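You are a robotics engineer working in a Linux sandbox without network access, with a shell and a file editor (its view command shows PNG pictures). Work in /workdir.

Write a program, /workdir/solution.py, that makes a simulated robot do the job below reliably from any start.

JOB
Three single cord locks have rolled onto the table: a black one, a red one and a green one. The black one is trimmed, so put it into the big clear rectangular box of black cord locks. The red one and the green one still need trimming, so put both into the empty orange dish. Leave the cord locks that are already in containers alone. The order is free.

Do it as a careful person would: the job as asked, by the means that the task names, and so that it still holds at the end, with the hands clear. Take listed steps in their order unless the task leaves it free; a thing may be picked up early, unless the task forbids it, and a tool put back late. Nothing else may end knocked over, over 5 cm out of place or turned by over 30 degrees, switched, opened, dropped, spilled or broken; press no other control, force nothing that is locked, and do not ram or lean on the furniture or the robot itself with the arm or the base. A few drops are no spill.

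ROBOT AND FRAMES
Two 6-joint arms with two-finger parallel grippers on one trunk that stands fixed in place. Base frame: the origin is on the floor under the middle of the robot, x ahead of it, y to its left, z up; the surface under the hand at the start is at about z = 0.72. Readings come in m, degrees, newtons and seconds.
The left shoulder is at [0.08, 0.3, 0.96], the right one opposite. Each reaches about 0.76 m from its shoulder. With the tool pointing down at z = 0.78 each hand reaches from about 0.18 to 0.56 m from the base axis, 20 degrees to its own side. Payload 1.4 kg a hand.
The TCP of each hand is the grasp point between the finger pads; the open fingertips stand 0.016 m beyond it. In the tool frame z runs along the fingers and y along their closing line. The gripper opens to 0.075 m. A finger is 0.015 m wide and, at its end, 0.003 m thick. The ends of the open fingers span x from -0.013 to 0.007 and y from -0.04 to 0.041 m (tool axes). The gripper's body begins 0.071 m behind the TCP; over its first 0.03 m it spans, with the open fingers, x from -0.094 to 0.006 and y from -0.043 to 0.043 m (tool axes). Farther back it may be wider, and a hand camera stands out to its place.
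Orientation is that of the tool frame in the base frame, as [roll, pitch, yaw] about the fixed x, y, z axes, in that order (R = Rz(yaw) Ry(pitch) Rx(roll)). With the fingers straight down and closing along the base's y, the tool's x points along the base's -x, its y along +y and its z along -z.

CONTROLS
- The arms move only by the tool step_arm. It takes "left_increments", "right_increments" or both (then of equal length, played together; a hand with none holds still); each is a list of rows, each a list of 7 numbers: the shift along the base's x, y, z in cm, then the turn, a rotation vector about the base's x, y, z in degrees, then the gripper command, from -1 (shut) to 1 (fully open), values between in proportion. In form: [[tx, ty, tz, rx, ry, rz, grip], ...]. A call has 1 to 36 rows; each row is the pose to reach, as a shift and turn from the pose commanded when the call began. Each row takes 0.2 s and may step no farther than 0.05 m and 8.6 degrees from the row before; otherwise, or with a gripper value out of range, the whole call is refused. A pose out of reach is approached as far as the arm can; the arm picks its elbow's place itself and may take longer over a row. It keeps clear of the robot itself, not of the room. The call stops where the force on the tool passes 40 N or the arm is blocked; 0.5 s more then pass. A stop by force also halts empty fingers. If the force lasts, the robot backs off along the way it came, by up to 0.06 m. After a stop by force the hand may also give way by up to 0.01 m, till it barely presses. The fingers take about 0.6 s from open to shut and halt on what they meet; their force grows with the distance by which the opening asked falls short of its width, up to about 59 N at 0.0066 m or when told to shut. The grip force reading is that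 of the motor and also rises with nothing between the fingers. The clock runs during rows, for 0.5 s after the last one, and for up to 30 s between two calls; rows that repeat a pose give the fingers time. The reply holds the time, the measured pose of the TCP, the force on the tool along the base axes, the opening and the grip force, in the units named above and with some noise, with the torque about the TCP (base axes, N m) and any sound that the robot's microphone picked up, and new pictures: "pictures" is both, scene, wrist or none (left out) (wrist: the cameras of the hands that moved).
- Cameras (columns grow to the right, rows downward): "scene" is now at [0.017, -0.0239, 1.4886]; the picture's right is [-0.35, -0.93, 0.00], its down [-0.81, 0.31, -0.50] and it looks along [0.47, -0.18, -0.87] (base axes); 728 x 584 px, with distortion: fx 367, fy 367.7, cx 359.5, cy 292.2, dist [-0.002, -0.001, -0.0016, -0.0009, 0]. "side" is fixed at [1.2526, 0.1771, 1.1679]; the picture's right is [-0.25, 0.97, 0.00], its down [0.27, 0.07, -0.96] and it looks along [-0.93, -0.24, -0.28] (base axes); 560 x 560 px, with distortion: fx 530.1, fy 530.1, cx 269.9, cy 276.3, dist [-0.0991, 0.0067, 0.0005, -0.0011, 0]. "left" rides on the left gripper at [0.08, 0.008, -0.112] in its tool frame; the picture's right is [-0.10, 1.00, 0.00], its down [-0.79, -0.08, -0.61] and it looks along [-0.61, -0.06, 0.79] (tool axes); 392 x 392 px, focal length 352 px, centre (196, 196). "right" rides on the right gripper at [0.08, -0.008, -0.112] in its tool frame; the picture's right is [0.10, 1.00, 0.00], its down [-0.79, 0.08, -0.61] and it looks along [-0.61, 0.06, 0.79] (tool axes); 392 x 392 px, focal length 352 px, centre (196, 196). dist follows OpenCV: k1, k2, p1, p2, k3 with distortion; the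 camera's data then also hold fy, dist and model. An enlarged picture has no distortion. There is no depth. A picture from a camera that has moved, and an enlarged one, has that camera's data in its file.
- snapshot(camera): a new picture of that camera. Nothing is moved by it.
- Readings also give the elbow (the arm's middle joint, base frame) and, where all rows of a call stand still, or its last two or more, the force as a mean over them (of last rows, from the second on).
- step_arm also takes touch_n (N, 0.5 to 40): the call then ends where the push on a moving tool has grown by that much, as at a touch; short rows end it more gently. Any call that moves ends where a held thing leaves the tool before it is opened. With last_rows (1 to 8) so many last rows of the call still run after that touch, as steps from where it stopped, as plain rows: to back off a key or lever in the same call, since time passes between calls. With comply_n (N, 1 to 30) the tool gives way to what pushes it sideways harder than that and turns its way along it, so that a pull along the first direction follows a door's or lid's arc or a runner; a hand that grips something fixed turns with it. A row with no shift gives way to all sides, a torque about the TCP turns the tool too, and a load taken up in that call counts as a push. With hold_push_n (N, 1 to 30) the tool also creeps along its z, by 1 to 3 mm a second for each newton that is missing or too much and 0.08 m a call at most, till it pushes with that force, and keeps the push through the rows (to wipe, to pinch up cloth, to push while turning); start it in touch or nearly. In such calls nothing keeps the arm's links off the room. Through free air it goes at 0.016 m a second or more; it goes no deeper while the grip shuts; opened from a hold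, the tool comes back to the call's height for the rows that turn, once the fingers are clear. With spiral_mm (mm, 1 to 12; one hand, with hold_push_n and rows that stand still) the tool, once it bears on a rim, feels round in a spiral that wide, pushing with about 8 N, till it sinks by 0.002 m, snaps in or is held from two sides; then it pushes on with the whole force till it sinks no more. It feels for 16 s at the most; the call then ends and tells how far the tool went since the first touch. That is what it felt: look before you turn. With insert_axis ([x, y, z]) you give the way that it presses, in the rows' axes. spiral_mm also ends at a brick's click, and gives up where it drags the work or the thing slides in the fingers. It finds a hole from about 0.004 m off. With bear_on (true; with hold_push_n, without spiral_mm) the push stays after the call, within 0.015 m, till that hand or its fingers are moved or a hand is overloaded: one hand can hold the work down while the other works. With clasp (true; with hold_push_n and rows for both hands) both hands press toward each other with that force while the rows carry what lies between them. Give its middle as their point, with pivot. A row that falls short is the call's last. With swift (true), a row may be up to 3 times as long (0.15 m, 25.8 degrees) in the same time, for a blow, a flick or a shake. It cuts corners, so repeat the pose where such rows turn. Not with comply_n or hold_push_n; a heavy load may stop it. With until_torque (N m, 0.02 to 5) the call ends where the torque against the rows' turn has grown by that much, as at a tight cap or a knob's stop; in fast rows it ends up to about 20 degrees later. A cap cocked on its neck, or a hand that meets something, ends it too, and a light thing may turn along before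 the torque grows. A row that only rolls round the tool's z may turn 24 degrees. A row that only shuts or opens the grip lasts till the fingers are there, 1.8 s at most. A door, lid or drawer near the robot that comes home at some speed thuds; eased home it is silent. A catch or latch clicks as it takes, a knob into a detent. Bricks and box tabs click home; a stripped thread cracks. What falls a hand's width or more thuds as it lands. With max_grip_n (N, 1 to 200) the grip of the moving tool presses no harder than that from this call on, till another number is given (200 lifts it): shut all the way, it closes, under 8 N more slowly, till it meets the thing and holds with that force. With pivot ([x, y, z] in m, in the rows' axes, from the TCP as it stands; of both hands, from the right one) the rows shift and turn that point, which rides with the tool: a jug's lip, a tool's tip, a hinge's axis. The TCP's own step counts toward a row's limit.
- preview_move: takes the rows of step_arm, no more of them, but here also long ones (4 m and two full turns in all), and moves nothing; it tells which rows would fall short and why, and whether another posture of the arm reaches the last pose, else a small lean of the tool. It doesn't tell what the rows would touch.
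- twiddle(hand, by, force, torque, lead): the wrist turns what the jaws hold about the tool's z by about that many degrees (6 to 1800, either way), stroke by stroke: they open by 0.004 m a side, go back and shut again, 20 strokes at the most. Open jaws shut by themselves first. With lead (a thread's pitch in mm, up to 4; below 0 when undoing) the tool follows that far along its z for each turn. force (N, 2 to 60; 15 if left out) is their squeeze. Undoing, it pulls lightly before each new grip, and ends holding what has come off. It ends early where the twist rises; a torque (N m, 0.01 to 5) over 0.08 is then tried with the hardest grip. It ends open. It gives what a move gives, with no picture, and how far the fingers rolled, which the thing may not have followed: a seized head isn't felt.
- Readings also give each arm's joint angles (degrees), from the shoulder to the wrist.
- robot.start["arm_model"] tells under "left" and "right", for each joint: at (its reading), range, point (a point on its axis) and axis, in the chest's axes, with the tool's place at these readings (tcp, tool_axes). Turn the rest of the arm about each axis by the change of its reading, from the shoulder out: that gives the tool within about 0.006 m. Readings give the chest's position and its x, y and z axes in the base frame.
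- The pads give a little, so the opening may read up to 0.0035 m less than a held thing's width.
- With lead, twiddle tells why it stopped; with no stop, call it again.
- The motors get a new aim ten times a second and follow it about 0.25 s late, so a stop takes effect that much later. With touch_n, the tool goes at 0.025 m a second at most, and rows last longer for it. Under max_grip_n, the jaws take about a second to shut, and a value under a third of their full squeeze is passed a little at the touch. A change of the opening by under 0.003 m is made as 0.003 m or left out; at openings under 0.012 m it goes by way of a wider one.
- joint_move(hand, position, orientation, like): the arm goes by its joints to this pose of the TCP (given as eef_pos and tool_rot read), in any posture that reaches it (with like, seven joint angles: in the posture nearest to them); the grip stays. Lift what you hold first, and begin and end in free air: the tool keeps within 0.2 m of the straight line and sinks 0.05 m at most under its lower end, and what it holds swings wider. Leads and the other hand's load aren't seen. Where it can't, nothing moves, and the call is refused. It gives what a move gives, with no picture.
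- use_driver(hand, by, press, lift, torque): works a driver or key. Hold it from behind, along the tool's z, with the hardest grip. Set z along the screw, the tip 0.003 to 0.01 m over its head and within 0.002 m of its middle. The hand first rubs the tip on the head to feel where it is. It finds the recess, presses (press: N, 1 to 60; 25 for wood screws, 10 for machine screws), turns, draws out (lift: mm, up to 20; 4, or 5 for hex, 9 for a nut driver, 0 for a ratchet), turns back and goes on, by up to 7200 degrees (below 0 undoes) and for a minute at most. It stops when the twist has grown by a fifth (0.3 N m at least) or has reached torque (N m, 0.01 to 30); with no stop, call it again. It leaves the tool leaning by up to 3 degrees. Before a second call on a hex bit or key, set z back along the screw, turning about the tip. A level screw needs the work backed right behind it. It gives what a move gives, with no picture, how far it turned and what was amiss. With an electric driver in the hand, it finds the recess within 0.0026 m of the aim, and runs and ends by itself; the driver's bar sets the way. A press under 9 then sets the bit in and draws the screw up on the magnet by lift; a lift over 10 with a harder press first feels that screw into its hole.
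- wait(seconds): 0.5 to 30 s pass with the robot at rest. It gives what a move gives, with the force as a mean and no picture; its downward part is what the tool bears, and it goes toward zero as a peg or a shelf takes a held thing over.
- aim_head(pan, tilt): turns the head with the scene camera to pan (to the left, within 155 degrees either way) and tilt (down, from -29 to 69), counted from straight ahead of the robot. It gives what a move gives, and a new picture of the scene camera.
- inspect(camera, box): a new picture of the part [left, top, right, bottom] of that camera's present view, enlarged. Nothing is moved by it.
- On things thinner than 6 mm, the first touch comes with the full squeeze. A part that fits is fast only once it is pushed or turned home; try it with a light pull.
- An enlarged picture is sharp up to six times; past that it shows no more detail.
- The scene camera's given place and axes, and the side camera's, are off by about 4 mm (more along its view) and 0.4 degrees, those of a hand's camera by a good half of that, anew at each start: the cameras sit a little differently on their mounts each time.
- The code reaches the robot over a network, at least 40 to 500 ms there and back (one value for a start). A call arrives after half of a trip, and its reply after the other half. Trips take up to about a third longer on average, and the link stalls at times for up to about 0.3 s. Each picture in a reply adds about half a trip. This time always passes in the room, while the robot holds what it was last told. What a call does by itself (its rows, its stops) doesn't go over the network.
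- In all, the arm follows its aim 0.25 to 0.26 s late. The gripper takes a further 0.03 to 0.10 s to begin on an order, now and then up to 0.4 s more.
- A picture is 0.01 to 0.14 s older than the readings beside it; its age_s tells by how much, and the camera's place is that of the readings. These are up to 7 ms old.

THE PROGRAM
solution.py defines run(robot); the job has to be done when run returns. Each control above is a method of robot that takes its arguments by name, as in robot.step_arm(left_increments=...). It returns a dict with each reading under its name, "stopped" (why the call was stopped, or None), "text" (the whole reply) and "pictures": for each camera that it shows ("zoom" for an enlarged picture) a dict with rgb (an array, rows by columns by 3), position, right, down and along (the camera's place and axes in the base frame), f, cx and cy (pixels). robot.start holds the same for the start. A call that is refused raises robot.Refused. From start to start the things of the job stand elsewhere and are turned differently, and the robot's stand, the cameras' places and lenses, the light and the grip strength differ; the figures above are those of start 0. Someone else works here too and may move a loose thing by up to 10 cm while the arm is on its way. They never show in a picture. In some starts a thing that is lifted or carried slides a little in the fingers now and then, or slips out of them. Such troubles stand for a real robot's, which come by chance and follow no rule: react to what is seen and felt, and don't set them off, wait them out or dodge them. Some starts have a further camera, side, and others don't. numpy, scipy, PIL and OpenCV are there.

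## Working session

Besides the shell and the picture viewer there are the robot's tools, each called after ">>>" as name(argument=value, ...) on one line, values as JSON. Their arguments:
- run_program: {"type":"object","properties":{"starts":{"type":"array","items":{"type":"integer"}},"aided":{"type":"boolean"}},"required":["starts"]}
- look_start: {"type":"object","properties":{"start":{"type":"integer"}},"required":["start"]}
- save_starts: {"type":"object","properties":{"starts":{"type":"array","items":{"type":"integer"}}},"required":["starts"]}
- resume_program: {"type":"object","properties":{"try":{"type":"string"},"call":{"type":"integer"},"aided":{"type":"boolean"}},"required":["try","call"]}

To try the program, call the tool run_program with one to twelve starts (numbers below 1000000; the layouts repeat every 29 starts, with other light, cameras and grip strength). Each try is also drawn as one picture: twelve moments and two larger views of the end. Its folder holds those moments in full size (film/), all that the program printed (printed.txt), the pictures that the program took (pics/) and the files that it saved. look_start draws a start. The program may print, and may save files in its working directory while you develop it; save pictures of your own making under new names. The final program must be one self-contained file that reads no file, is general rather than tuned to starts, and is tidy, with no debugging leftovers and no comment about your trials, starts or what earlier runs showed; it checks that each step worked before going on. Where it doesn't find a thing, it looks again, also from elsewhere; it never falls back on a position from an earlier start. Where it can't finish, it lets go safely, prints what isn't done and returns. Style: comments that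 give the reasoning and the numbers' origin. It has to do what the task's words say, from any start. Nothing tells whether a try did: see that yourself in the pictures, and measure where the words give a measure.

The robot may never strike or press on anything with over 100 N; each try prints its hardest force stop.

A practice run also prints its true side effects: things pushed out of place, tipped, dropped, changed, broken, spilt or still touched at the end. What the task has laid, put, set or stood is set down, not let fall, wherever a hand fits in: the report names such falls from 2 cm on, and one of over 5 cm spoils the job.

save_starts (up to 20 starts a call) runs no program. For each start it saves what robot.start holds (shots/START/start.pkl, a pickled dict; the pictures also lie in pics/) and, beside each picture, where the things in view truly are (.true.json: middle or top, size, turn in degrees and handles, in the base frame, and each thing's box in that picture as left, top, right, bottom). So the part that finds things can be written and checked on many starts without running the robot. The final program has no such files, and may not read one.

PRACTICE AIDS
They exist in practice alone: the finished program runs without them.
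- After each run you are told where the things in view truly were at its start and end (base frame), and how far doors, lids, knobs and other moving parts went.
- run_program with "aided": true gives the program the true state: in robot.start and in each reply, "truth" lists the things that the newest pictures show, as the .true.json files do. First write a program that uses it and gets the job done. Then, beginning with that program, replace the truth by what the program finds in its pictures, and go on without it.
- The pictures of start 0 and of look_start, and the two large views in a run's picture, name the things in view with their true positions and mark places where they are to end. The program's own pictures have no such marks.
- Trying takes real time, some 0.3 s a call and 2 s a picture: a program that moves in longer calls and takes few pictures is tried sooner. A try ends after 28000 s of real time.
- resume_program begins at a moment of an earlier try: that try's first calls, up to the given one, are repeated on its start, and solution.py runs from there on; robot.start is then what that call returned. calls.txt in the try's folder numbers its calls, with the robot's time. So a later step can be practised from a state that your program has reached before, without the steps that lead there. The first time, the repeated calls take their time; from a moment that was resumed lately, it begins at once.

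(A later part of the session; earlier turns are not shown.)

```bash
cd /workdir; mkdir -p dev; cat > dev/summ.py <<'E'
import pickle,json,sys,numpy as np
for i in range(40):
    s=pickle.load(open(f'shots/{i}/start.pkl','rb'))
    th={}
    seen=set()
    for c in s['pictures']:
        for t in json.load(open(f'shots/{i}/pics/000_{c}.true.json'))['things']:
            key=(t['name'],tuple(t['centre']))
            if key in seen: continue
            seen.add(key); t['cam']=c
            th.setdefault(t['name'],[]).append(t)
    print(i,list(s['pictures']),s['head pan, tilt'],s['left_eef_pos'],s['right_eef_pos'],s['chest position'])
    for n in ['cord lock','storage box','plastic dish']:
        for t in th.get(n,[]): print('    ',n,t['centre'],t.get('size'),t.get('yaw'),t.get('tilt'),t['cam'])
    print('    other:',[n for n in th if n not in ['cord lock','storage box','plastic dish']])
E
python3 dev/summ.py | grep -v other
```

```text
0 ['scene', 'right', 'left', 'side'] [-20.8, 59.9] [0.3972, 0.2974, 0.8858] [0.3976, -0.3024, 0.8847] [-0.0001, 0.0001, 0.96]
     cord lock [0.6, -0.021, 0.726] [0.016, 0.016, 0.013] -114.0 0 scene
     cord lock [0.518, -0.004, 0.726] [0.016, 0.016, 0.013] 30.0 0 scene
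     cord lock [0.577, 0.087, 0.726] [0.016, 0.016, 0.013] -91.0 0 scene
     storage box [0.673, -0.232, 0.788] [0.313, 0.285, 0.136] -7.0 0 scene
     plastic dish [0.331, 0.017, 0.739] [0.2, 0.198, 0.037] -81.0 0 scene
1 ['scene', 'right', 'left', 'side'] [-4.9, 52.8] [0.3975, 0.3002, 0.8854] [0.3992, -0.301, 0.8847] [0.0, -0.0001, 0.9601]
     cord lock [0.658, 0.189, 0.726] [0.016, 0.016, 0.013] -170.0 0 scene
     cord lock [0.569, 0.212, 0.726] [0.016, 0.016, 0.013] -62.0 0 scene
     cord lock [0.459, 0.152, 0.726] [0.016, 0.016, 0.013] -134.0 0 scene
     storage box [0.74, -0.105, 0.788] [0.313, 0.285, 0.136] -174.0 0 scene
     plastic dish [0.381, -0.083, 0.739] [0.2, 0.198, 0.037] -7.0 0 scene
2 ['scene', 'right', 'left', 'side'] [10.5, 62.3] [0.3972, 0.3002, 0.8859] [0.3969, -0.2975, 0.8847] [0.0001, 0.0001, 0.9598]
     cord lock [0.482, 0.175, 0.726] [0.016, 0.016, 0.013] -153.0 0 scene
     cord lock [0.513, 0.261, 0.726] [0.016, 0.016, 0.013] 28.0 0 scene
     cord lock [0.475, 0.214, 0.726] [0.016, 0.016, 0.013] 53.0 0 scene
     storage box [0.631, -0.033, 0.788] [0.313, 0.285, 0.136] -9.0 0 scene
     plastic dish [0.278, 0.131, 0.739] [0.2, 0.198, 0.037] -60.0 0 scene
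3 ['scene', 'right', 'left', 'side'] [-25.0, 57.5] [0.4003, 0.3019, 0.8919] [0.3937, -0.2998, 0.8842] [-0.0, -0.0, 0.9601]
     cord lock [0.57, 0.072, 0.726] [0.016, 0.016, 0.013] 149.0 0 scene
     cord lock [0.561, 0.031, 0.726] [0.016, 0.016, 0.013] -4.0 0 scene
     cord lock [0.548, -0.001, 0.726] [0.016, 0.016, 0.013] 112.0 0 scene
     storage box [0.662, -0.284, 0.788] [0.313, 0.285, 0.136] -97.0 0 scene
     plastic dish [0.311, -0.042, 0.739] [0.2, 0.198, 0.037] -47.0 0 scene
4 ['scene', 'right', 'left', 'side'] [-24.4, 63.1] [0.3962, 0.3019, 0.8856] [0.3986, -0.3019, 0.8844] [-0.0001, -0.0, 0.9599]
     cord lock [0.672, 0.07, 0.726] [0.016, 0.016, 0.013] -169.0 0 scene
     cord lock [0.509, 0.13, 0.726] [0.016, 0.016, 0.013] 29.0 0 scene
     cord lock [0.436, 0.036, 0.726] [0.016, 0.016, 0.013] -33.0 0 scene
     storage box [0.634, -0.203, 0.788] [0.313, 0.285, 0.136] -28.0 0 scene
     plastic dish [0.295, -0.022, 0.739] [0.2, 0.198, 0.037] -80.0 0 scene
5 ['scene', 'right', 'left', 'side'] [-15.4, 54.3] [0.3982, 0.2973, 0.8898] [0.398, -0.3, 0.8877] [-0.0001, 0.0001, 0.9601]
     cord lock [0.587, 0.103, 0.726] [0.016, 0.016, 0.013] 122.0 0 scene
     cord lock [0.571, 0.031, 0.726] [0.016, 0.016, 0.013] 97.0 0 scene
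     cord lock [0.518, 0.092, 0.726] [0.016, 0.016, 0.013] -45.0 0 scene
     storage box [0.693, -0.192, 0.788] [0.313, 0.285, 0.136] -174.0 0 scene
     plastic dish [0.351, -0.039, 0.739] [0.2, 0.198, 0.037] -138.0 0 scene
6 ['scene', 'right', 'left', 'side'] [-20.1, 56.6] [0.3974, 0.2989, 0.885] [0.3972, -0.2999, 0.8846] [0.0, 0.0001, 0.9602]
     cord lock [0.614, 0.089, 0.726] [0.016, 0.016, 0.013] -122.0 0 scene
     cord lock [0.581, 0.19, 0.726] [0.016, 0.016, 0.013] 50.0 0 scene
     cord lock [0.406, 0.199, 0.726] [0.016, 0.016, 0.013] 9.0 0 scene
     storage box [0.614, -0.121, 0.788] [0.313, 0.285, 0.136] -78.0 0 scene
     plastic dish [0.294, -0.044, 0.739] [0.2, 0.198, 0.037] 8.0 0 scene
7 ['scene', 'right', 'left', 'side'] [-1.5, 57.3] [0.3973, 0.2997, 0.8857] [0.3977, -0.3002, 0.8849] [0.0001, -0.0001, 0.9601]
     cord lock [0.606, 0.087, 0.726] [0.016, 0.016, 0.013] -139.0 0 scene
     cord lock [0.663, 0.221, 0.726] [0.016, 0.016, 0.013] 123.0 0 scene
     cord lock [0.51, 0.145, 0.726] [0.016, 0.016, 0.013] 122.0 0 scene
     storage box [0.692, -0.13, 0.788] [0.313, 0.285, 0.136] -14.0 0 scene
     plastic dish [0.341, 0.033, 0.739] [0.2, 0.198, 0.037] 58.0 0 scene
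8 ['scene', 'right', 'left', 'side'] [-6.1, 60.3] [0.399, 0.3009, 0.8851] [0.3991, -0.2993, 0.8845] [-0.0001, 0.0002, 0.9599]
     cord lock [0.588, 0.204, 0.726] [0.016, 0.016, 0.013] 97.0 0 scene
     cord lock [0.539, 0.106, 0.726] [0.016, 0.016, 0.013] -135.0 0 scene
     cord lock [0.487, 0.183, 0.726] [0.016, 0.016, 0.013] -142.0 0 scene
     storage box [0.604, -0.105, 0.788] [0.313, 0.285, 0.136] -174.0 0 scene
     plastic dish [0.303, -0.044, 0.739] [0.2, 0.198, 0.037] -169.0 0 scene
9 ['scene', 'right', 'left', 'side'] [10.0, 58.3] [0.3995, 0.2996, 0.8854] [0.3944, -0.301, 0.8846] [-0.0002, 0.0001, 0.9602]
     cord lock [0.734, 0.232, 0.726] [0.016, 0.016, 0.013] -168.0 0 scene
     cord lock [0.622, 0.289, 0.726] [0.016, 0.016, 0.013] 118.0 0 scene
     cord lock [0.478, 0.275, 0.726] [0.016, 0.016, 0.013] 55.0 0 scene
     storage box [0.681, 0.012, 0.788] [0.313, 0.285, 0.136] 0.0 0 scene
     plastic dish [0.384, 0.118, 0.739] [0.2, 0.198, 0.037] -20.0 0 scene
10 ['scene', 'right', 'left', 'side'] [8.3, 60.7] [0.3941, 0.2972, 0.8878] [0.3975, -0.2996, 0.8846] [-0.0, 0.0002, 0.96]
     cord lock [0.555, 0.156, 0.726] [0.016, 0.016, 0.013] -161.0 0 scene
     cord lock [0.595, 0.103, 0.726] [0.016, 0.016, 0.013] -69.0 0 scene
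     cord lock [0.613, 0.224, 0.726] [0.016, 0.016, 0.013] -124.0 0 scene
     storage box [0.681, -0.124, 0.788] [0.313, 0.285, 0.136] -94.0 0 scene
     plastic dish [0.337, 0.149, 0.739] [0.2, 0.198, 0.037] -21.0 0 scene
11 ['scene', 'right', 'left', 'side'] [9.9, 60.2] [0.3979, 0.2982, 0.8854] [0.3969, -0.3027, 0.8843] [0.0, -0.0001, 0.9601]
     cord lock [0.52, 0.243, 0.726] [0.016, 0.016, 0.013] -29.0 0 scene
     cord lock [0.568, 0.156, 0.726] [0.016, 0.016, 0.013] -73.0 0 scene
     cord lock [0.643, 0.196, 0.726] [0.016, 0.016, 0.013] 122.0 0 scene
     storage box [0.672, -0.117, 0.788] [0.313, 0.285, 0.136] -98.0 0 scene
     plastic dish [0.359, 0.12, 0.739] [0.2, 0.198, 0.037] 156.0 0 scene
12 ['scene', 'right', 'left', 'side'] [-14.7, 66.6] [0.3969, 0.3002, 0.8854] [0.398, -0.2975, 0.8845] [0.0, 0.0001, 0.9601]
     cord lock [0.502, 0.15, 0.726] [0.016, 0.016, 0.013] 168.0 0 scene
     cord lock [0.507, 0.272, 0.726] [0.016, 0.016, 0.013] -57.0 0 scene
     cord lock [0.403, 0.246, 0.726] [0.016, 0.016, 0.013] 34.0 0 scene
     storage box [0.623, -0.055, 0.788] [0.313, 0.285, 0.136] -174.0 0 scene
     plastic dish [0.317, 0.09, 0.739] [0.2, 0.198, 0.037] 174.0 0 scene
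13 ['scene', 'right', 'left', 'side'] [7.4, 55.9] [0.3976, 0.3003, 0.8853] [0.3983, -0.2997, 0.8845] [-0.0, 0.0001, 0.9602]
     cord lock [0.703, 0.184, 0.726] [0.016, 0.016, 0.013] 64.0 0 scene
     cord lock [0.629, 0.266, 0.726] [0.016, 0.016, 0.013] 51.0 0 scene
     cord lock [0.508, 0.24, 0.726] [0.016, 0.016, 0.013] -76.0 0 scene
     storage box [0.704, -0.067, 0.788] [0.313, 0.285, 0.136] 108.0 0 scene
     plastic dish [0.394, 0.056, 0.739] [0.2, 0.198, 0.037] 180.0 0 scene
14 ['scene', 'right', 'left', 'side'] [20.4, 64.6] [0.397, 0.3027, 0.8857] [0.3988, -0.3005, 0.8845] [-0.0, -0.0001, 0.9601]
     cord lock [0.737, 0.209, 0.726] [0.016, 0.016, 0.013] 66.0 0 scene
     cord lock [0.585, 0.235, 0.726] [0.016, 0.016, 0.013] 136.0 0 scene
     cord lock [0.443, 0.057, 0.726] [0.016, 0.016, 0.013] 115.0 0 scene
     storage box [0.662, -0.047, 0.788] [0.313, 0.285, 0.136] -84.0 0 scene
     plastic dish [0.295, 0.139, 0.739] [0.2, 0.198, 0.037] -100.0 0 scene
15 ['scene', 'right', 'left', 'side'] [-18.8, 60.6] [0.3934, 0.2987, 0.8897] [0.3974, -0.3007, 0.8846] [0.0001, -0.0002, 0.9601]
     cord lock [0.585, 0.136, 0.726] [0.016, 0.016, 0.013] -111.0 0 scene
     cord lock [0.498, 0.197, 0.726] [0.016, 0.016, 0.013] 44.0 0 scene
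     cord lock [0.47, 0.074, 0.726] [0.016, 0.016, 0.013] -80.0 0 scene
     storage box [0.593, -0.164, 0.788] [0.313, 0.285, 0.136] 78.0 0 scene
     plastic dish [0.288, -0.005, 0.739] [0.2, 0.198, 0.037] 96.0 0 scene
16 ['scene', 'right', 'left', 'side'] [-16.0, 68.0] [0.3969, 0.3027, 0.8855] [0.3974, -0.3023, 0.8844] [0.0001, -0.0, 0.9599]
     cord lock [0.611, 0.173, 0.726] [0.016, 0.016, 0.013] -109.0 0 scene
     cord lock [0.462, 0.167, 0.726] [0.016, 0.016, 0.013] -120.0 0 scene
     cord lock [0.365, 0.234, 0.726] [0.016, 0.016, 0.013] 94.0 0 scene
     storage box [0.561, -0.096, 0.788] [0.313, 0.285, 0.136] -85.0 0 scene
     plastic dish [0.288, 0.01, 0.739] [0.2, 0.198, 0.037] 180.0 0 scene
17 ['scene', 'right', 'left', 'side'] [-4.0, 59.1] [0.3985, 0.3005, 0.8928] [0.4001, -0.3, 0.8893] [-0.0, -0.0, 0.96]
     cord lock [0.559, 0.136, 0.726] [0.016, 0.016, 0.013] -1.0 0 scene
     cord lock [0.505, 0.176, 0.726] [0.016, 0.016, 0.013] 114.0 0 scene
     cord lock [0.616, 0.21, 0.726] [0.016, 0.016, 0.013] -27.0 0 scene
     storage box [0.662, -0.064, 0.788] [0.313, 0.285, 0.136] -177.0 0 scene
     plastic dish [0.367, 0.162, 0.739] [0.2, 0.198, 0.037] 179.0 0 scene
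18 ['scene', 'right', 'left', 'side'] [17.5, 59.4] [0.3994, 0.3005, 0.8862] [0.3992, -0.2967, 0.8848] [0.0001, -0.0, 0.9601]
     cord lock [0.681, 0.288, 0.726] [0.016, 0.016, 0.013] 86.0 0 scene
     cord lock [0.469, 0.262, 0.726] [0.016, 0.016, 0.013] 92.0 0 scene
     cord lock [0.609, 0.183, 0.726] [0.016, 0.016, 0.013] 58.0 0 scene
     storage box [0.721, -0.026, 0.788] [0.313, 0.285, 0.136] 174.0 0 scene
     plastic dish [0.33, 0.116, 0.739] [0.2, 0.198, 0.037] -179.0 0 scene
19 ['scene', 'right', 'left', 'side'] [6.4, 56.3] [0.3971, 0.2997, 0.8854] [0.397, -0.3002, 0.8847] [0.0001, 0.0, 0.9599]
     cord lock [0.651, 0.105, 0.726] [0.016, 0.016, 0.013] 154.0 0 scene
     cord lock [0.584, 0.172, 0.726] [0.016, 0.016, 0.013] 100.0 0 scene
     cord lock [0.529, 0.12, 0.726] [0.016, 0.016, 0.013] -7.0 0 scene
     storage box [0.692, -0.126, 0.788] [0.313, 0.285, 0.136] -104.0 0 scene
     plastic dish [0.361, 0.07, 0.739] [0.2, 0.198, 0.037] 56.0 0 scene
20 ['scene', 'right', 'left', 'side'] [-24.1, 60.5] [0.3979, 0.3004, 0.8855] [0.397, -0.2997, 0.8844] [0.0001, 0.0001, 0.9599]
     cord lock [0.624, 0.067, 0.726] [0.016, 0.016, 0.013] 6.0 0 scene
     cord lock [0.532, 0.138, 0.726] [0.016, 0.016, 0.013] -10.0 0 scene
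     cord lock [0.546, 0.02, 0.726] [0.016, 0.016, 0.013] -127.0 0 scene
     storage box [0.652, -0.279, 0.788] [0.313, 0.285, 0.136] 109.0 0 scene
     plastic dish [0.298, -0.083, 0.739] [0.2, 0.198, 0.037] -10.0 0 scene
21 ['scene', 'right', 'left', 'side'] [-17.6, 58.4] [0.3976, 0.2997, 0.885] [0.3977, -0.3018, 0.8845] [-0.0001, 0.0001, 0.96]
     cord lock [0.733, 0.079, 0.726] [0.016, 0.016, 0.013] -88.0 0 scene
     cord lock [0.491, 0.132, 0.726] [0.016, 0.016, 0.013] 97.0 0 scene
     cord lock [0.683, 0.041, 0.726] [0.016, 0.016, 0.013] -166.0 0 scene
     storage box [0.704, -0.143, 0.788] [0.313, 0.285, 0.136] 179.0 0 scene
     plastic dish [0.349, 0.07, 0.739] [0.2, 0.198, 0.037] -11.0 0 scene
22 ['scene', 'right', 'left', 'side'] [-6.2, 56.4] [0.398, 0.3007, 0.8856] [0.3968, -0.3025, 0.8844] [-0.0, 0.0001, 0.96]
     cord lock [0.501, 0.127, 0.726] [0.016, 0.016, 0.013] -26.0 0 scene
     cord lock [0.669, 0.162, 0.726] [0.016, 0.016, 0.013] 11.0 0 scene
     cord lock [0.442, 0.073, 0.726] [0.016, 0.016, 0.013] -150.0 0 scene
     storage box [0.674, -0.108, 0.788] [0.313, 0.285, 0.136] -173.0 0 scene
     plastic dish [0.298, 0.041, 0.739] [0.2, 0.198, 0.037] -4.0 0 scene
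23 ['scene', 'right', 'left', 'side'] [-15.9, 51.8] [0.397, 0.3003, 0.8849] [0.3967, -0.3001, 0.8842] [-0.0, 0.0, 0.96]
     cord lock [0.509, 0.167, 0.726] [0.016, 0.016, 0.013] -154.0 0 scene
     cord lock [0.662, 0.108, 0.726] [0.016, 0.016, 0.013] -129.0 0 scene
     cord lock [0.432, 0.097, 0.726] [0.016, 0.016, 0.013] 120.0 0 scene
     storage box [0.653, -0.117, 0.788] [0.313, 0.285, 0.136] -95.0 0 scene
     plastic dish [0.377, -0.087, 0.739] [0.2, 0.198, 0.037] -95.0 0 scene
24 ['scene', 'right', 'left', 'side'] [0.6, 61.1] [0.398, 0.302, 0.8854] [0.397, -0.3002, 0.8845] [-0.0001, 0.0, 0.9603]
     cord lock [0.585, 0.028, 0.726] [0.016, 0.016, 0.013] -87.0 0 scene
     cord lock [0.63, 0.087, 0.726] [0.016, 0.016, 0.013] 75.0 0 scene
     cord lock [0.616, 0.124, 0.726] [0.016, 0.016, 0.013] 165.0 0 scene
     storage box [0.666, -0.185, 0.788] [0.313, 0.285, 0.136] 93.0 0 scene
     plastic dish [0.373, -0.215, 0.739] [0.2, 0.198, 0.037] -95.0 0 scene
25 ['scene', 'right', 'left', 'side'] [0.2, 62.6] [0.3974, 0.3006, 0.8853] [0.3979, -0.2998, 0.8843] [-0.0, -0.0002, 0.9602]
     cord lock [0.55, 0.095, 0.726] [0.016, 0.016, 0.013] 82.0 0 scene
     cord lock [0.634, 0.217, 0.726] [0.016, 0.016, 0.013] 37.0 0 scene
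     cord lock [0.584, 0.077, 0.726] [0.016, 0.016, 0.013] 133.0 0 scene
     storage box [0.675, -0.155, 0.788] [0.313, 0.285, 0.136] 100.0 0 scene
     plastic dish [0.32, 0.1, 0.739] [0.2, 0.198, 0.037] -163.0 0 scene
26 ['scene', 'right', 'left', 'side'] [-13.1, 61.1] [0.3975, 0.302, 0.8855] [0.3984, -0.2994, 0.8845] [-0.0002, 0.0, 0.9601]
     cord lock [0.552, 0.066, 0.726] [0.016, 0.016, 0.013] 151.0 0 scene
     cord lock [0.511, 0.205, 0.726] [0.016, 0.016, 0.013] -78.0 0 scene
     cord lock [0.67, 0.166, 0.726] [0.016, 0.016, 0.013] 89.0 0 scene
     storage box [0.702, -0.222, 0.788] [0.313, 0.285, 0.136] 114.0 0 scene
     plastic dish [0.38, -0.099, 0.739] [0.2, 0.198, 0.037] -173.0 0 scene
27 ['scene', 'right', 'left', 'side'] [-1.6, 57.6] [0.3986, 0.3024, 0.8876] [0.3949, -0.3028, 0.8856] [-0.0001, -0.0002, 0.9599]
     cord lock [0.595, 0.191, 0.726] [0.016, 0.016, 0.013] -27.0 0 scene
     cord lock [0.534, 0.227, 0.726] [0.016, 0.016, 0.013] -79.0 0 scene
     cord lock [0.694, 0.217, 0.726] [0.016, 0.016, 0.013] -12.0 0 scene
     storage box [0.715, -0.027, 0.788] [0.313, 0.285, 0.136] -101.0 0 scene
     plastic dish [0.371, 0.16, 0.739] [0.2, 0.198, 0.037] 82.0 0 scene
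28 ['scene', 'right', 'left', 'side'] [-16.0, 63.6] [0.3978, 0.3005, 0.885] [0.3977, -0.2997, 0.8846] [-0.0002, 0.0001, 0.9601]
     cord lock [0.735, 0.258, 0.726] [0.016, 0.016, 0.013] 10.0 0 scene
     cord lock [0.486, 0.184, 0.726] [0.016, 0.016, 0.013] -53.0 0 scene
     cord lock [0.497, 0.229, 0.726] [0.016, 0.016, 0.013] 66.0 0 scene
     storage box [0.709, -0.015, 0.788] [0.313, 0.285, 0.136] -91.0 0 scene
     plastic dish [0.394, -0.097, 0.739] [0.2, 0.198, 0.037] 80.0 0 scene
29 ['scene', 'right', 'left', 'side'] [-18.8, 61.0] [0.3973, 0.2985, 0.8857] [0.3976, -0.2992, 0.8845] [0.0002, 0.0, 0.9599]
     cord lock [0.6, -0.021, 0.726] [0.016, 0.016, 0.013] -114.0 0 scene
     cord lock [0.518, -0.004, 0.726] [0.016, 0.016, 0.013] 30.0 0 scene
     cord lock [0.577, 0.087, 0.726] [0.016, 0.016, 0.013] -91.0 0 scene
     storage box [0.673, -0.232, 0.788] [0.313, 0.285, 0.136] -7.0 0 scene
     plastic dish [0.331, 0.017, 0.739] [0.2, 0.198, 0.037] -81.0 0 scene
30 ['scene', 'right', 'left', 'side'] [-7.3, 54.3] [0.3977, 0.2995, 0.8848] [0.3991, -0.2995, 0.8848] [0.0, -0.0, 0.9601]
     cord lock [0.658, 0.189, 0.726] [0.016, 0.016, 0.013] -170.0 0 scene
     cord lock [0.569, 0.212, 0.726] [0.016, 0.016, 0.013] -62.0 0 scene
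     cord lock [0.459, 0.152, 0.726] [0.016, 0.016, 0.013] -134.0 0 scene
     storage box [0.74, -0.105, 0.788] [0.313, 0.285, 0.136] -174.0 0 scene
     plastic dish [0.381, -0.083, 0.739] [0.2, 0.198, 0.037] -7.0 0 scene
31 ['scene', 'right', 'left', 'side'] [18.1, 65.4] [0.3973, 0.2993, 0.8854] [0.3965, -0.2997, 0.8844] [-0.0001, 0.0, 0.9598]
     cord lock [0.482, 0.175, 0.726] [0.016, 0.016, 0.013] -153.0 0 scene
     cord lock [0.513, 0.261, 0.726] [0.016, 0.016, 0.013] 28.0 0 scene
     cord lock [0.475, 0.214, 0.726] [0.016, 0.016, 0.013] 53.0 0 scene
     storage box [0.631, -0.033, 0.788] [0.313, 0.285, 0.136] -9.0 0 scene
     plastic dish [0.278, 0.131, 0.739] [0.2, 0.198, 0.037] -60.0 0 scene
32 ['scene', 'right', 'left', 'side'] [-12.3, 62.8] [0.4, 0.3001, 0.8921] [0.3935, -0.3027, 0.8845] [-0.0, -0.0, 0.9598]
     cord lock [0.57, 0.072, 0.726] [0.016, 0.016, 0.013] 149.0 0 scene
     cord lock [0.561, 0.031, 0.726] [0.016, 0.016, 0.013] -4.0 0 scene
     cord lock [0.548, -0.001, 0.726] [0.016, 0.016, 0.013] 112.0 0 scene
     storage box [0.662, -0.284, 0.788] [0.313, 0.285, 0.136] -97.0 0 scene
     plastic dish [0.311, -0.042, 0.739] [0.2, 0.198, 0.037] -47.0 0 scene
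33 ['scene', 'right', 'left', 'side'] [-16.5, 61.7] [0.3964, 0.3021, 0.8855] [0.3983, -0.3019, 0.8844] [0.0001, -0.0001, 0.9601]
     cord lock [0.672, 0.07, 0.726] [0.016, 0.016, 0.013] -169.0 0 scene
     cord lock [0.509, 0.13, 0.726] [0.016, 0.016, 0.013] 29.0 0 scene
     cord lock [0.436, 0.036, 0.726] [0.016, 0.016, 0.013] -33.0 0 scene
     storage box [0.634, -0.203, 0.788] [0.313, 0.285, 0.136] -28.0 0 scene
     plastic dish [0.295, -0.022, 0.739] [0.2, 0.198, 0.037] -80.0 0 scene
34 ['scene', 'right', 'left', 'side'] [-13.0, 52.4] [0.3982, 0.2997, 0.8904] [0.3984, -0.3002, 0.8879] [0.0001, 0.0001, 0.9599]
     cord lock [0.587, 0.103, 0.726] [0.016, 0.016, 0.013] 122.0 0 scene
     cord lock [0.571, 0.031, 0.726] [0.016, 0.016, 0.013] 97.0 0 scene
     cord lock [0.518, 0.092, 0.726] [0.016, 0.016, 0.013] -45.0 0 scene
     storage box [0.693, -0.192, 0.788] [0.313, 0.285, 0.136] -174.0 0 scene
     plastic dish [0.351, -0.039, 0.739] [0.2, 0.198, 0.037] -138.0 0 scene
35 ['scene', 'right', 'left', 'side'] [-13.8, 56.9] [0.3978, 0.303, 0.8855] [0.3977, -0.2999, 0.8844] [-0.0001, 0.0001, 0.96]
     cord lock [0.614, 0.089, 0.726] [0.016, 0.016, 0.013] -122.0 0 scene
     cord lock [0.581, 0.19, 0.726] [0.016, 0.016, 0.013] 50.0 0 scene
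     cord lock [0.406, 0.199, 0.726] [0.016, 0.016, 0.013] 9.0 0 scene
     storage box [0.614, -0.121, 0.788] [0.313, 0.285, 0.136] -78.0 0 scene
     plastic dish [0.294, -0.044, 0.739] [0.2, 0.198, 0.037] 8.0 0 scene
36 ['scene', 'right', 'left', 'side'] [-1.7, 62.3] [0.3973, 0.2994, 0.8851] [0.3977, -0.3028, 0.8844] [0.0, -0.0, 0.9599]
     cord lock [0.606, 0.087, 0.726] [0.016, 0.016, 0.013] -139.0 0 scene
     cord lock [0.663, 0.221, 0.726] [0.016, 0.016, 0.013] 123.0 0 scene
     cord lock [0.51, 0.145, 0.726] [0.016, 0.016, 0.013] 122.0 0 scene
     storage box [0.692, -0.13, 0.788] [0.313, 0.285, 0.136] -14.0 0 scene
     plastic dish [0.341, 0.033, 0.739] [0.2, 0.198, 0.037] 58.0 0 scene
37 ['scene', 'right', 'left', 'side'] [-6.0, 56.6] [0.3989, 0.2999, 0.8853] [0.3997, -0.3008, 0.8851] [-0.0001, 0.0002, 0.9598]
     cord lock [0.588, 0.204, 0.726] [0.016, 0.016, 0.013] 97.0 0 scene
     cord lock [0.539, 0.106, 0.726] [0.016, 0.016, 0.013] -135.0 0 scene
     cord lock [0.487, 0.183, 0.726] [0.016, 0.016, 0.013] -142.0 0 scene
     storage box [0.604, -0.105, 0.788] [0.313, 0.285, 0.136] -174.0 0 scene
     plastic dish [0.303, -0.044, 0.739] [0.2, 0.198, 0.037] -169.0 0 scene
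38 ['scene', 'right', 'left', 'side'] [8.4, 61.5] [0.3994, 0.2997, 0.8853] [0.3945, -0.3008, 0.8849] [0.0, -0.0, 0.9601]
     cord lock [0.734, 0.232, 0.726] [0.016, 0.016, 0.013] -168.0 0 scene
     cord lock [0.622, 0.289, 0.726] [0.016, 0.016, 0.013] 118.0 0 scene
     cord lock [0.478, 0.275, 0.726] [0.016, 0.016, 0.013] 55.0 0 scene
     storage box [0.681, 0.012, 0.788] [0.313, 0.285, 0.136] 0.0 0 scene
     plastic dish [0.384, 0.118, 0.739] [0.2, 0.198, 0.037] -20.0 0 scene
39 ['scene', 'right', 'left', 'side'] [-1.1, 58.2] [0.3948, 0.3033, 0.8885] [0.3981, -0.3008, 0.8848] [-0.0001, -0.0, 0.96]
     cord lock [0.555, 0.156, 0.726] [0.016, 0.016, 0.013] -161.0 0 scene
     cord lock [0.595, 0.103, 0.726] [0.016, 0.016, 0.013] -69.0 0 scene
     cord lock [0.613, 0.224, 0.726] [0.016, 0.016, 0.013] -124.0 0 scene
     storage box [0.681, -0.124, 0.788] [0.313, 0.285, 0.136] -94.0 0 scene
     plastic dish [0.337, 0.149, 0.739] [0.2, 0.198, 0.037] -21.0 0 scene
```

```bash
cd /workdir; cat > dev/mont.py <<'E'
import pickle,sys,numpy as np,cv2
def mont(ims,cols):
    h=max(i.shape[0] for i in ims);w=max(i.shape[1] for i in ims)
    rows=(len(ims)+cols-1)//cols
    M=np.zeros((rows*h,cols*w,3),np.uint8)
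    for k,i in enumerate(ims):
        M[k//cols*h:k//cols*h+i.shape[0],k%cols*w:k%cols*w+i.shape[1]]=i
    return M
if __name__=='__main__':
  for b in range(5):
    ims=[]
    for i in range(b*6+1,b*6+7):
        s=pickle.load(open(f'shots/{i}/start.pkl','rb'))
        im=s['pictures']['scene']['rgb'][:480,40:690,::-1].copy()
        cv2.putText(im,str(i),(5,25),0,0.8,(0,255,255),2)
        ims.append(im)
    cv2.imwrite(f'dev/m{b}.png',mont(ims,3))
E
python3 dev/mont.py; python3 dev/summ.py | grep other | head -29
```

```text
    other: ['power bank plug', 'power lead', 'record key', 'carrying loop', 'power bank', 'recorder fan', 'recorder plug', 'data recorder', 'kitchen scale', 'camera lead']
    other: ['green cord lock plunger', 'black cord lock plunger', 'power lead', 'power bank plug', 'record key', 'carrying loop', 'kitchen scale', 'recorder fan', 'kitchen scale tare button', 'recorder plug', 'power bank']
    other: ['green cord lock plunger', 'red cord lock plunger', 'black cord lock plunger', 'kitchen scale', 'kitchen scale tare button', 'record key', 'power lead', 'recorder plug', 'recorder fan', 'power bank plug', 'carrying loop']
    other: ['power bank plug', 'power lead', 'record key', 'power bank', 'carrying loop', 'recorder fan', 'recorder plug', 'data recorder', 'kitchen scale', 'kitchen scale tare button', 'camera lead']
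    other: ['red cord lock plunger', 'power bank plug', 'power lead', 'record key', 'carrying loop', 'kitchen scale', 'recorder fan', 'power bank', 'recorder plug', 'data recorder', 'camera lead']
    other: ['kitchen scale tare button', 'kitchen scale', 'red cord lock plunger', 'power lead', 'record key', 'power bank plug', 'recorder plug', 'carrying loop', 'recorder fan', 'data recorder', 'power bank']
    other: ['green cord lock plunger', 'red cord lock plunger', 'power lead', 'power bank plug', 'record key', 'carrying loop', 'recorder fan', 'kitchen scale', 'recorder plug', 'power bank', 'data recorder']
    other: ['green cord lock plunger', 'red cord lock plunger', 'power lead', 'power bank plug', 'record key', 'carrying loop', 'recorder fan', 'kitchen scale', 'recorder plug', 'power bank', 'kitchen scale tare button']
    other: ['green cord lock plunger', 'black cord lock plunger', 'red cord lock plunger', 'power bank plug', 'power lead', 'record key', 'carrying loop', 'recorder fan', 'kitchen scale', 'recorder plug', 'power bank']
    other: ['green cord lock plunger', 'red cord lock plunger', 'kitchen scale tare button', 'kitchen scale', 'power lead', 'record key', 'power bank plug', 'recorder plug', 'carrying loop', 'recorder fan', 'black cord lock plunger']
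    other: ['green cord lock plunger', 'kitchen scale tare button', 'kitchen scale', 'power lead', 'record key', 'power bank plug', 'power bank key', 'carrying loop', 'recorder plug', 'recorder fan', 'power bank']
    other: ['black cord lock plunger', 'red cord lock plunger', 'green cord lock plunger', 'kitchen scale tare button', 'power bank plug', 'power bank key', 'power lead', 'kitchen scale', 'record key', 'carrying loop', 'recorder plug']
    other: ['green cord lock plunger', 'red cord lock plunger', 'black cord lock plunger', 'kitchen scale tare button', 'kitchen scale', 'power lead', 'record key', 'power bank plug', 'carrying loop', 'recorder plug', 'recorder fan']
    other: ['green cord lock plunger', 'red cord lock plunger', 'kitchen scale tare button', 'kitchen scale', 'power lead', 'record key', 'power bank plug', 'black cord lock plunger', 'carrying loop', 'recorder plug', 'recorder fan']
    other: ['red cord lock plunger', 'power bank plug', 'power lead', 'record key', 'carrying loop', 'recorder fan', 'kitchen scale', 'power bank', 'recorder plug', 'kitchen scale tare button', 'data recorder']
    other: ['red cord lock plunger', 'power bank key', 'power bank plug', 'power lead', 'record key', 'carrying loop', 'kitchen scale', 'kitchen scale tare button', 'recorder fan', 'recorder plug', 'power bank']
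    other: ['green cord lock plunger', 'red cord lock plunger', 'power bank plug', 'power lead', 'record key', 'carrying loop', 'kitchen scale', 'recorder fan', 'power bank', 'recorder plug', 'data recorder']
    other: ['black cord lock plunger', 'green cord lock plunger', 'power lead', 'power bank plug', 'record key', 'carrying loop', 'kitchen scale', 'recorder fan', 'kitchen scale tare button', 'recorder plug', 'power bank']
    other: ['red cord lock plunger', 'green cord lock plunger', 'black cord lock plunger', 'kitchen scale tare button', 'kitchen scale', 'power lead', 'record key', 'power bank plug', 'carrying loop', 'recorder plug', 'recorder fan']
    other: ['red cord lock plunger', 'green cord lock plunger', 'power bank key', 'power bank plug', 'power lead', 'carrying loop', 'power bank', 'recorder fan', 'kitchen scale tare button', 'recorder plug', 'kitchen scale']
    other: ['red cord lock plunger', 'power bank plug', 'power lead', 'record key', 'carrying loop', 'power bank', 'recorder fan', 'black cord lock plunger', 'recorder plug', 'data recorder', 'kitchen scale']
    other: ['red cord lock plunger', 'power bank plug', 'power lead', 'record key', 'carrying loop', 'power bank', 'recorder fan', 'recorder plug', 'data recorder', 'kitchen scale', 'kitchen scale tare button']
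    other: ['black cord lock plunger', 'power bank key', 'power bank plug', 'power lead', 'record key', 'red cord lock plunger', 'carrying loop', 'power bank', 'recorder fan', 'recorder plug', 'data recorder']
    other: ['black cord lock plunger', 'power bank key', 'power bank plug', 'power lead', 'record key', 'carrying loop', 'recorder fan', 'kitchen scale', 'recorder plug', 'power bank', 'kitchen scale tare button']
    other: ['power bank key', 'power bank plug', 'red cord lock plunger', 'power lead', 'record key', 'carrying loop', 'power bank', 'recorder fan', 'kitchen scale tare button', 'recorder plug', 'kitchen scale']
    other: ['black cord lock plunger', 'red cord lock plunger', 'power bank plug', 'power lead', 'record key', 'carrying loop', 'recorder fan', 'kitchen scale', 'recorder plug', 'power bank', 'data recorder']
    other: ['power bank key', 'green cord lock plunger', 'power bank plug', 'power lead', 'record key', 'carrying loop', 'power bank', 'recorder fan', 'recorder plug', 'kitchen scale', 'data recorder']
    other: ['red cord lock plunger', 'black cord lock plunger', 'kitchen scale tare button', 'green cord lock plunger', 'power bank plug', 'power bank key', 'power lead', 'kitchen scale', 'record key', 'carrying loop', 'recorder plug']
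    other: ['green cord lock plunger', 'power bank plug', 'power bank key', 'power lead', 'kitchen scale', 'record key', 'carrying loop', 'black cord lock plunger', 'recorder plug', 'power bank', 'recorder fan']
```

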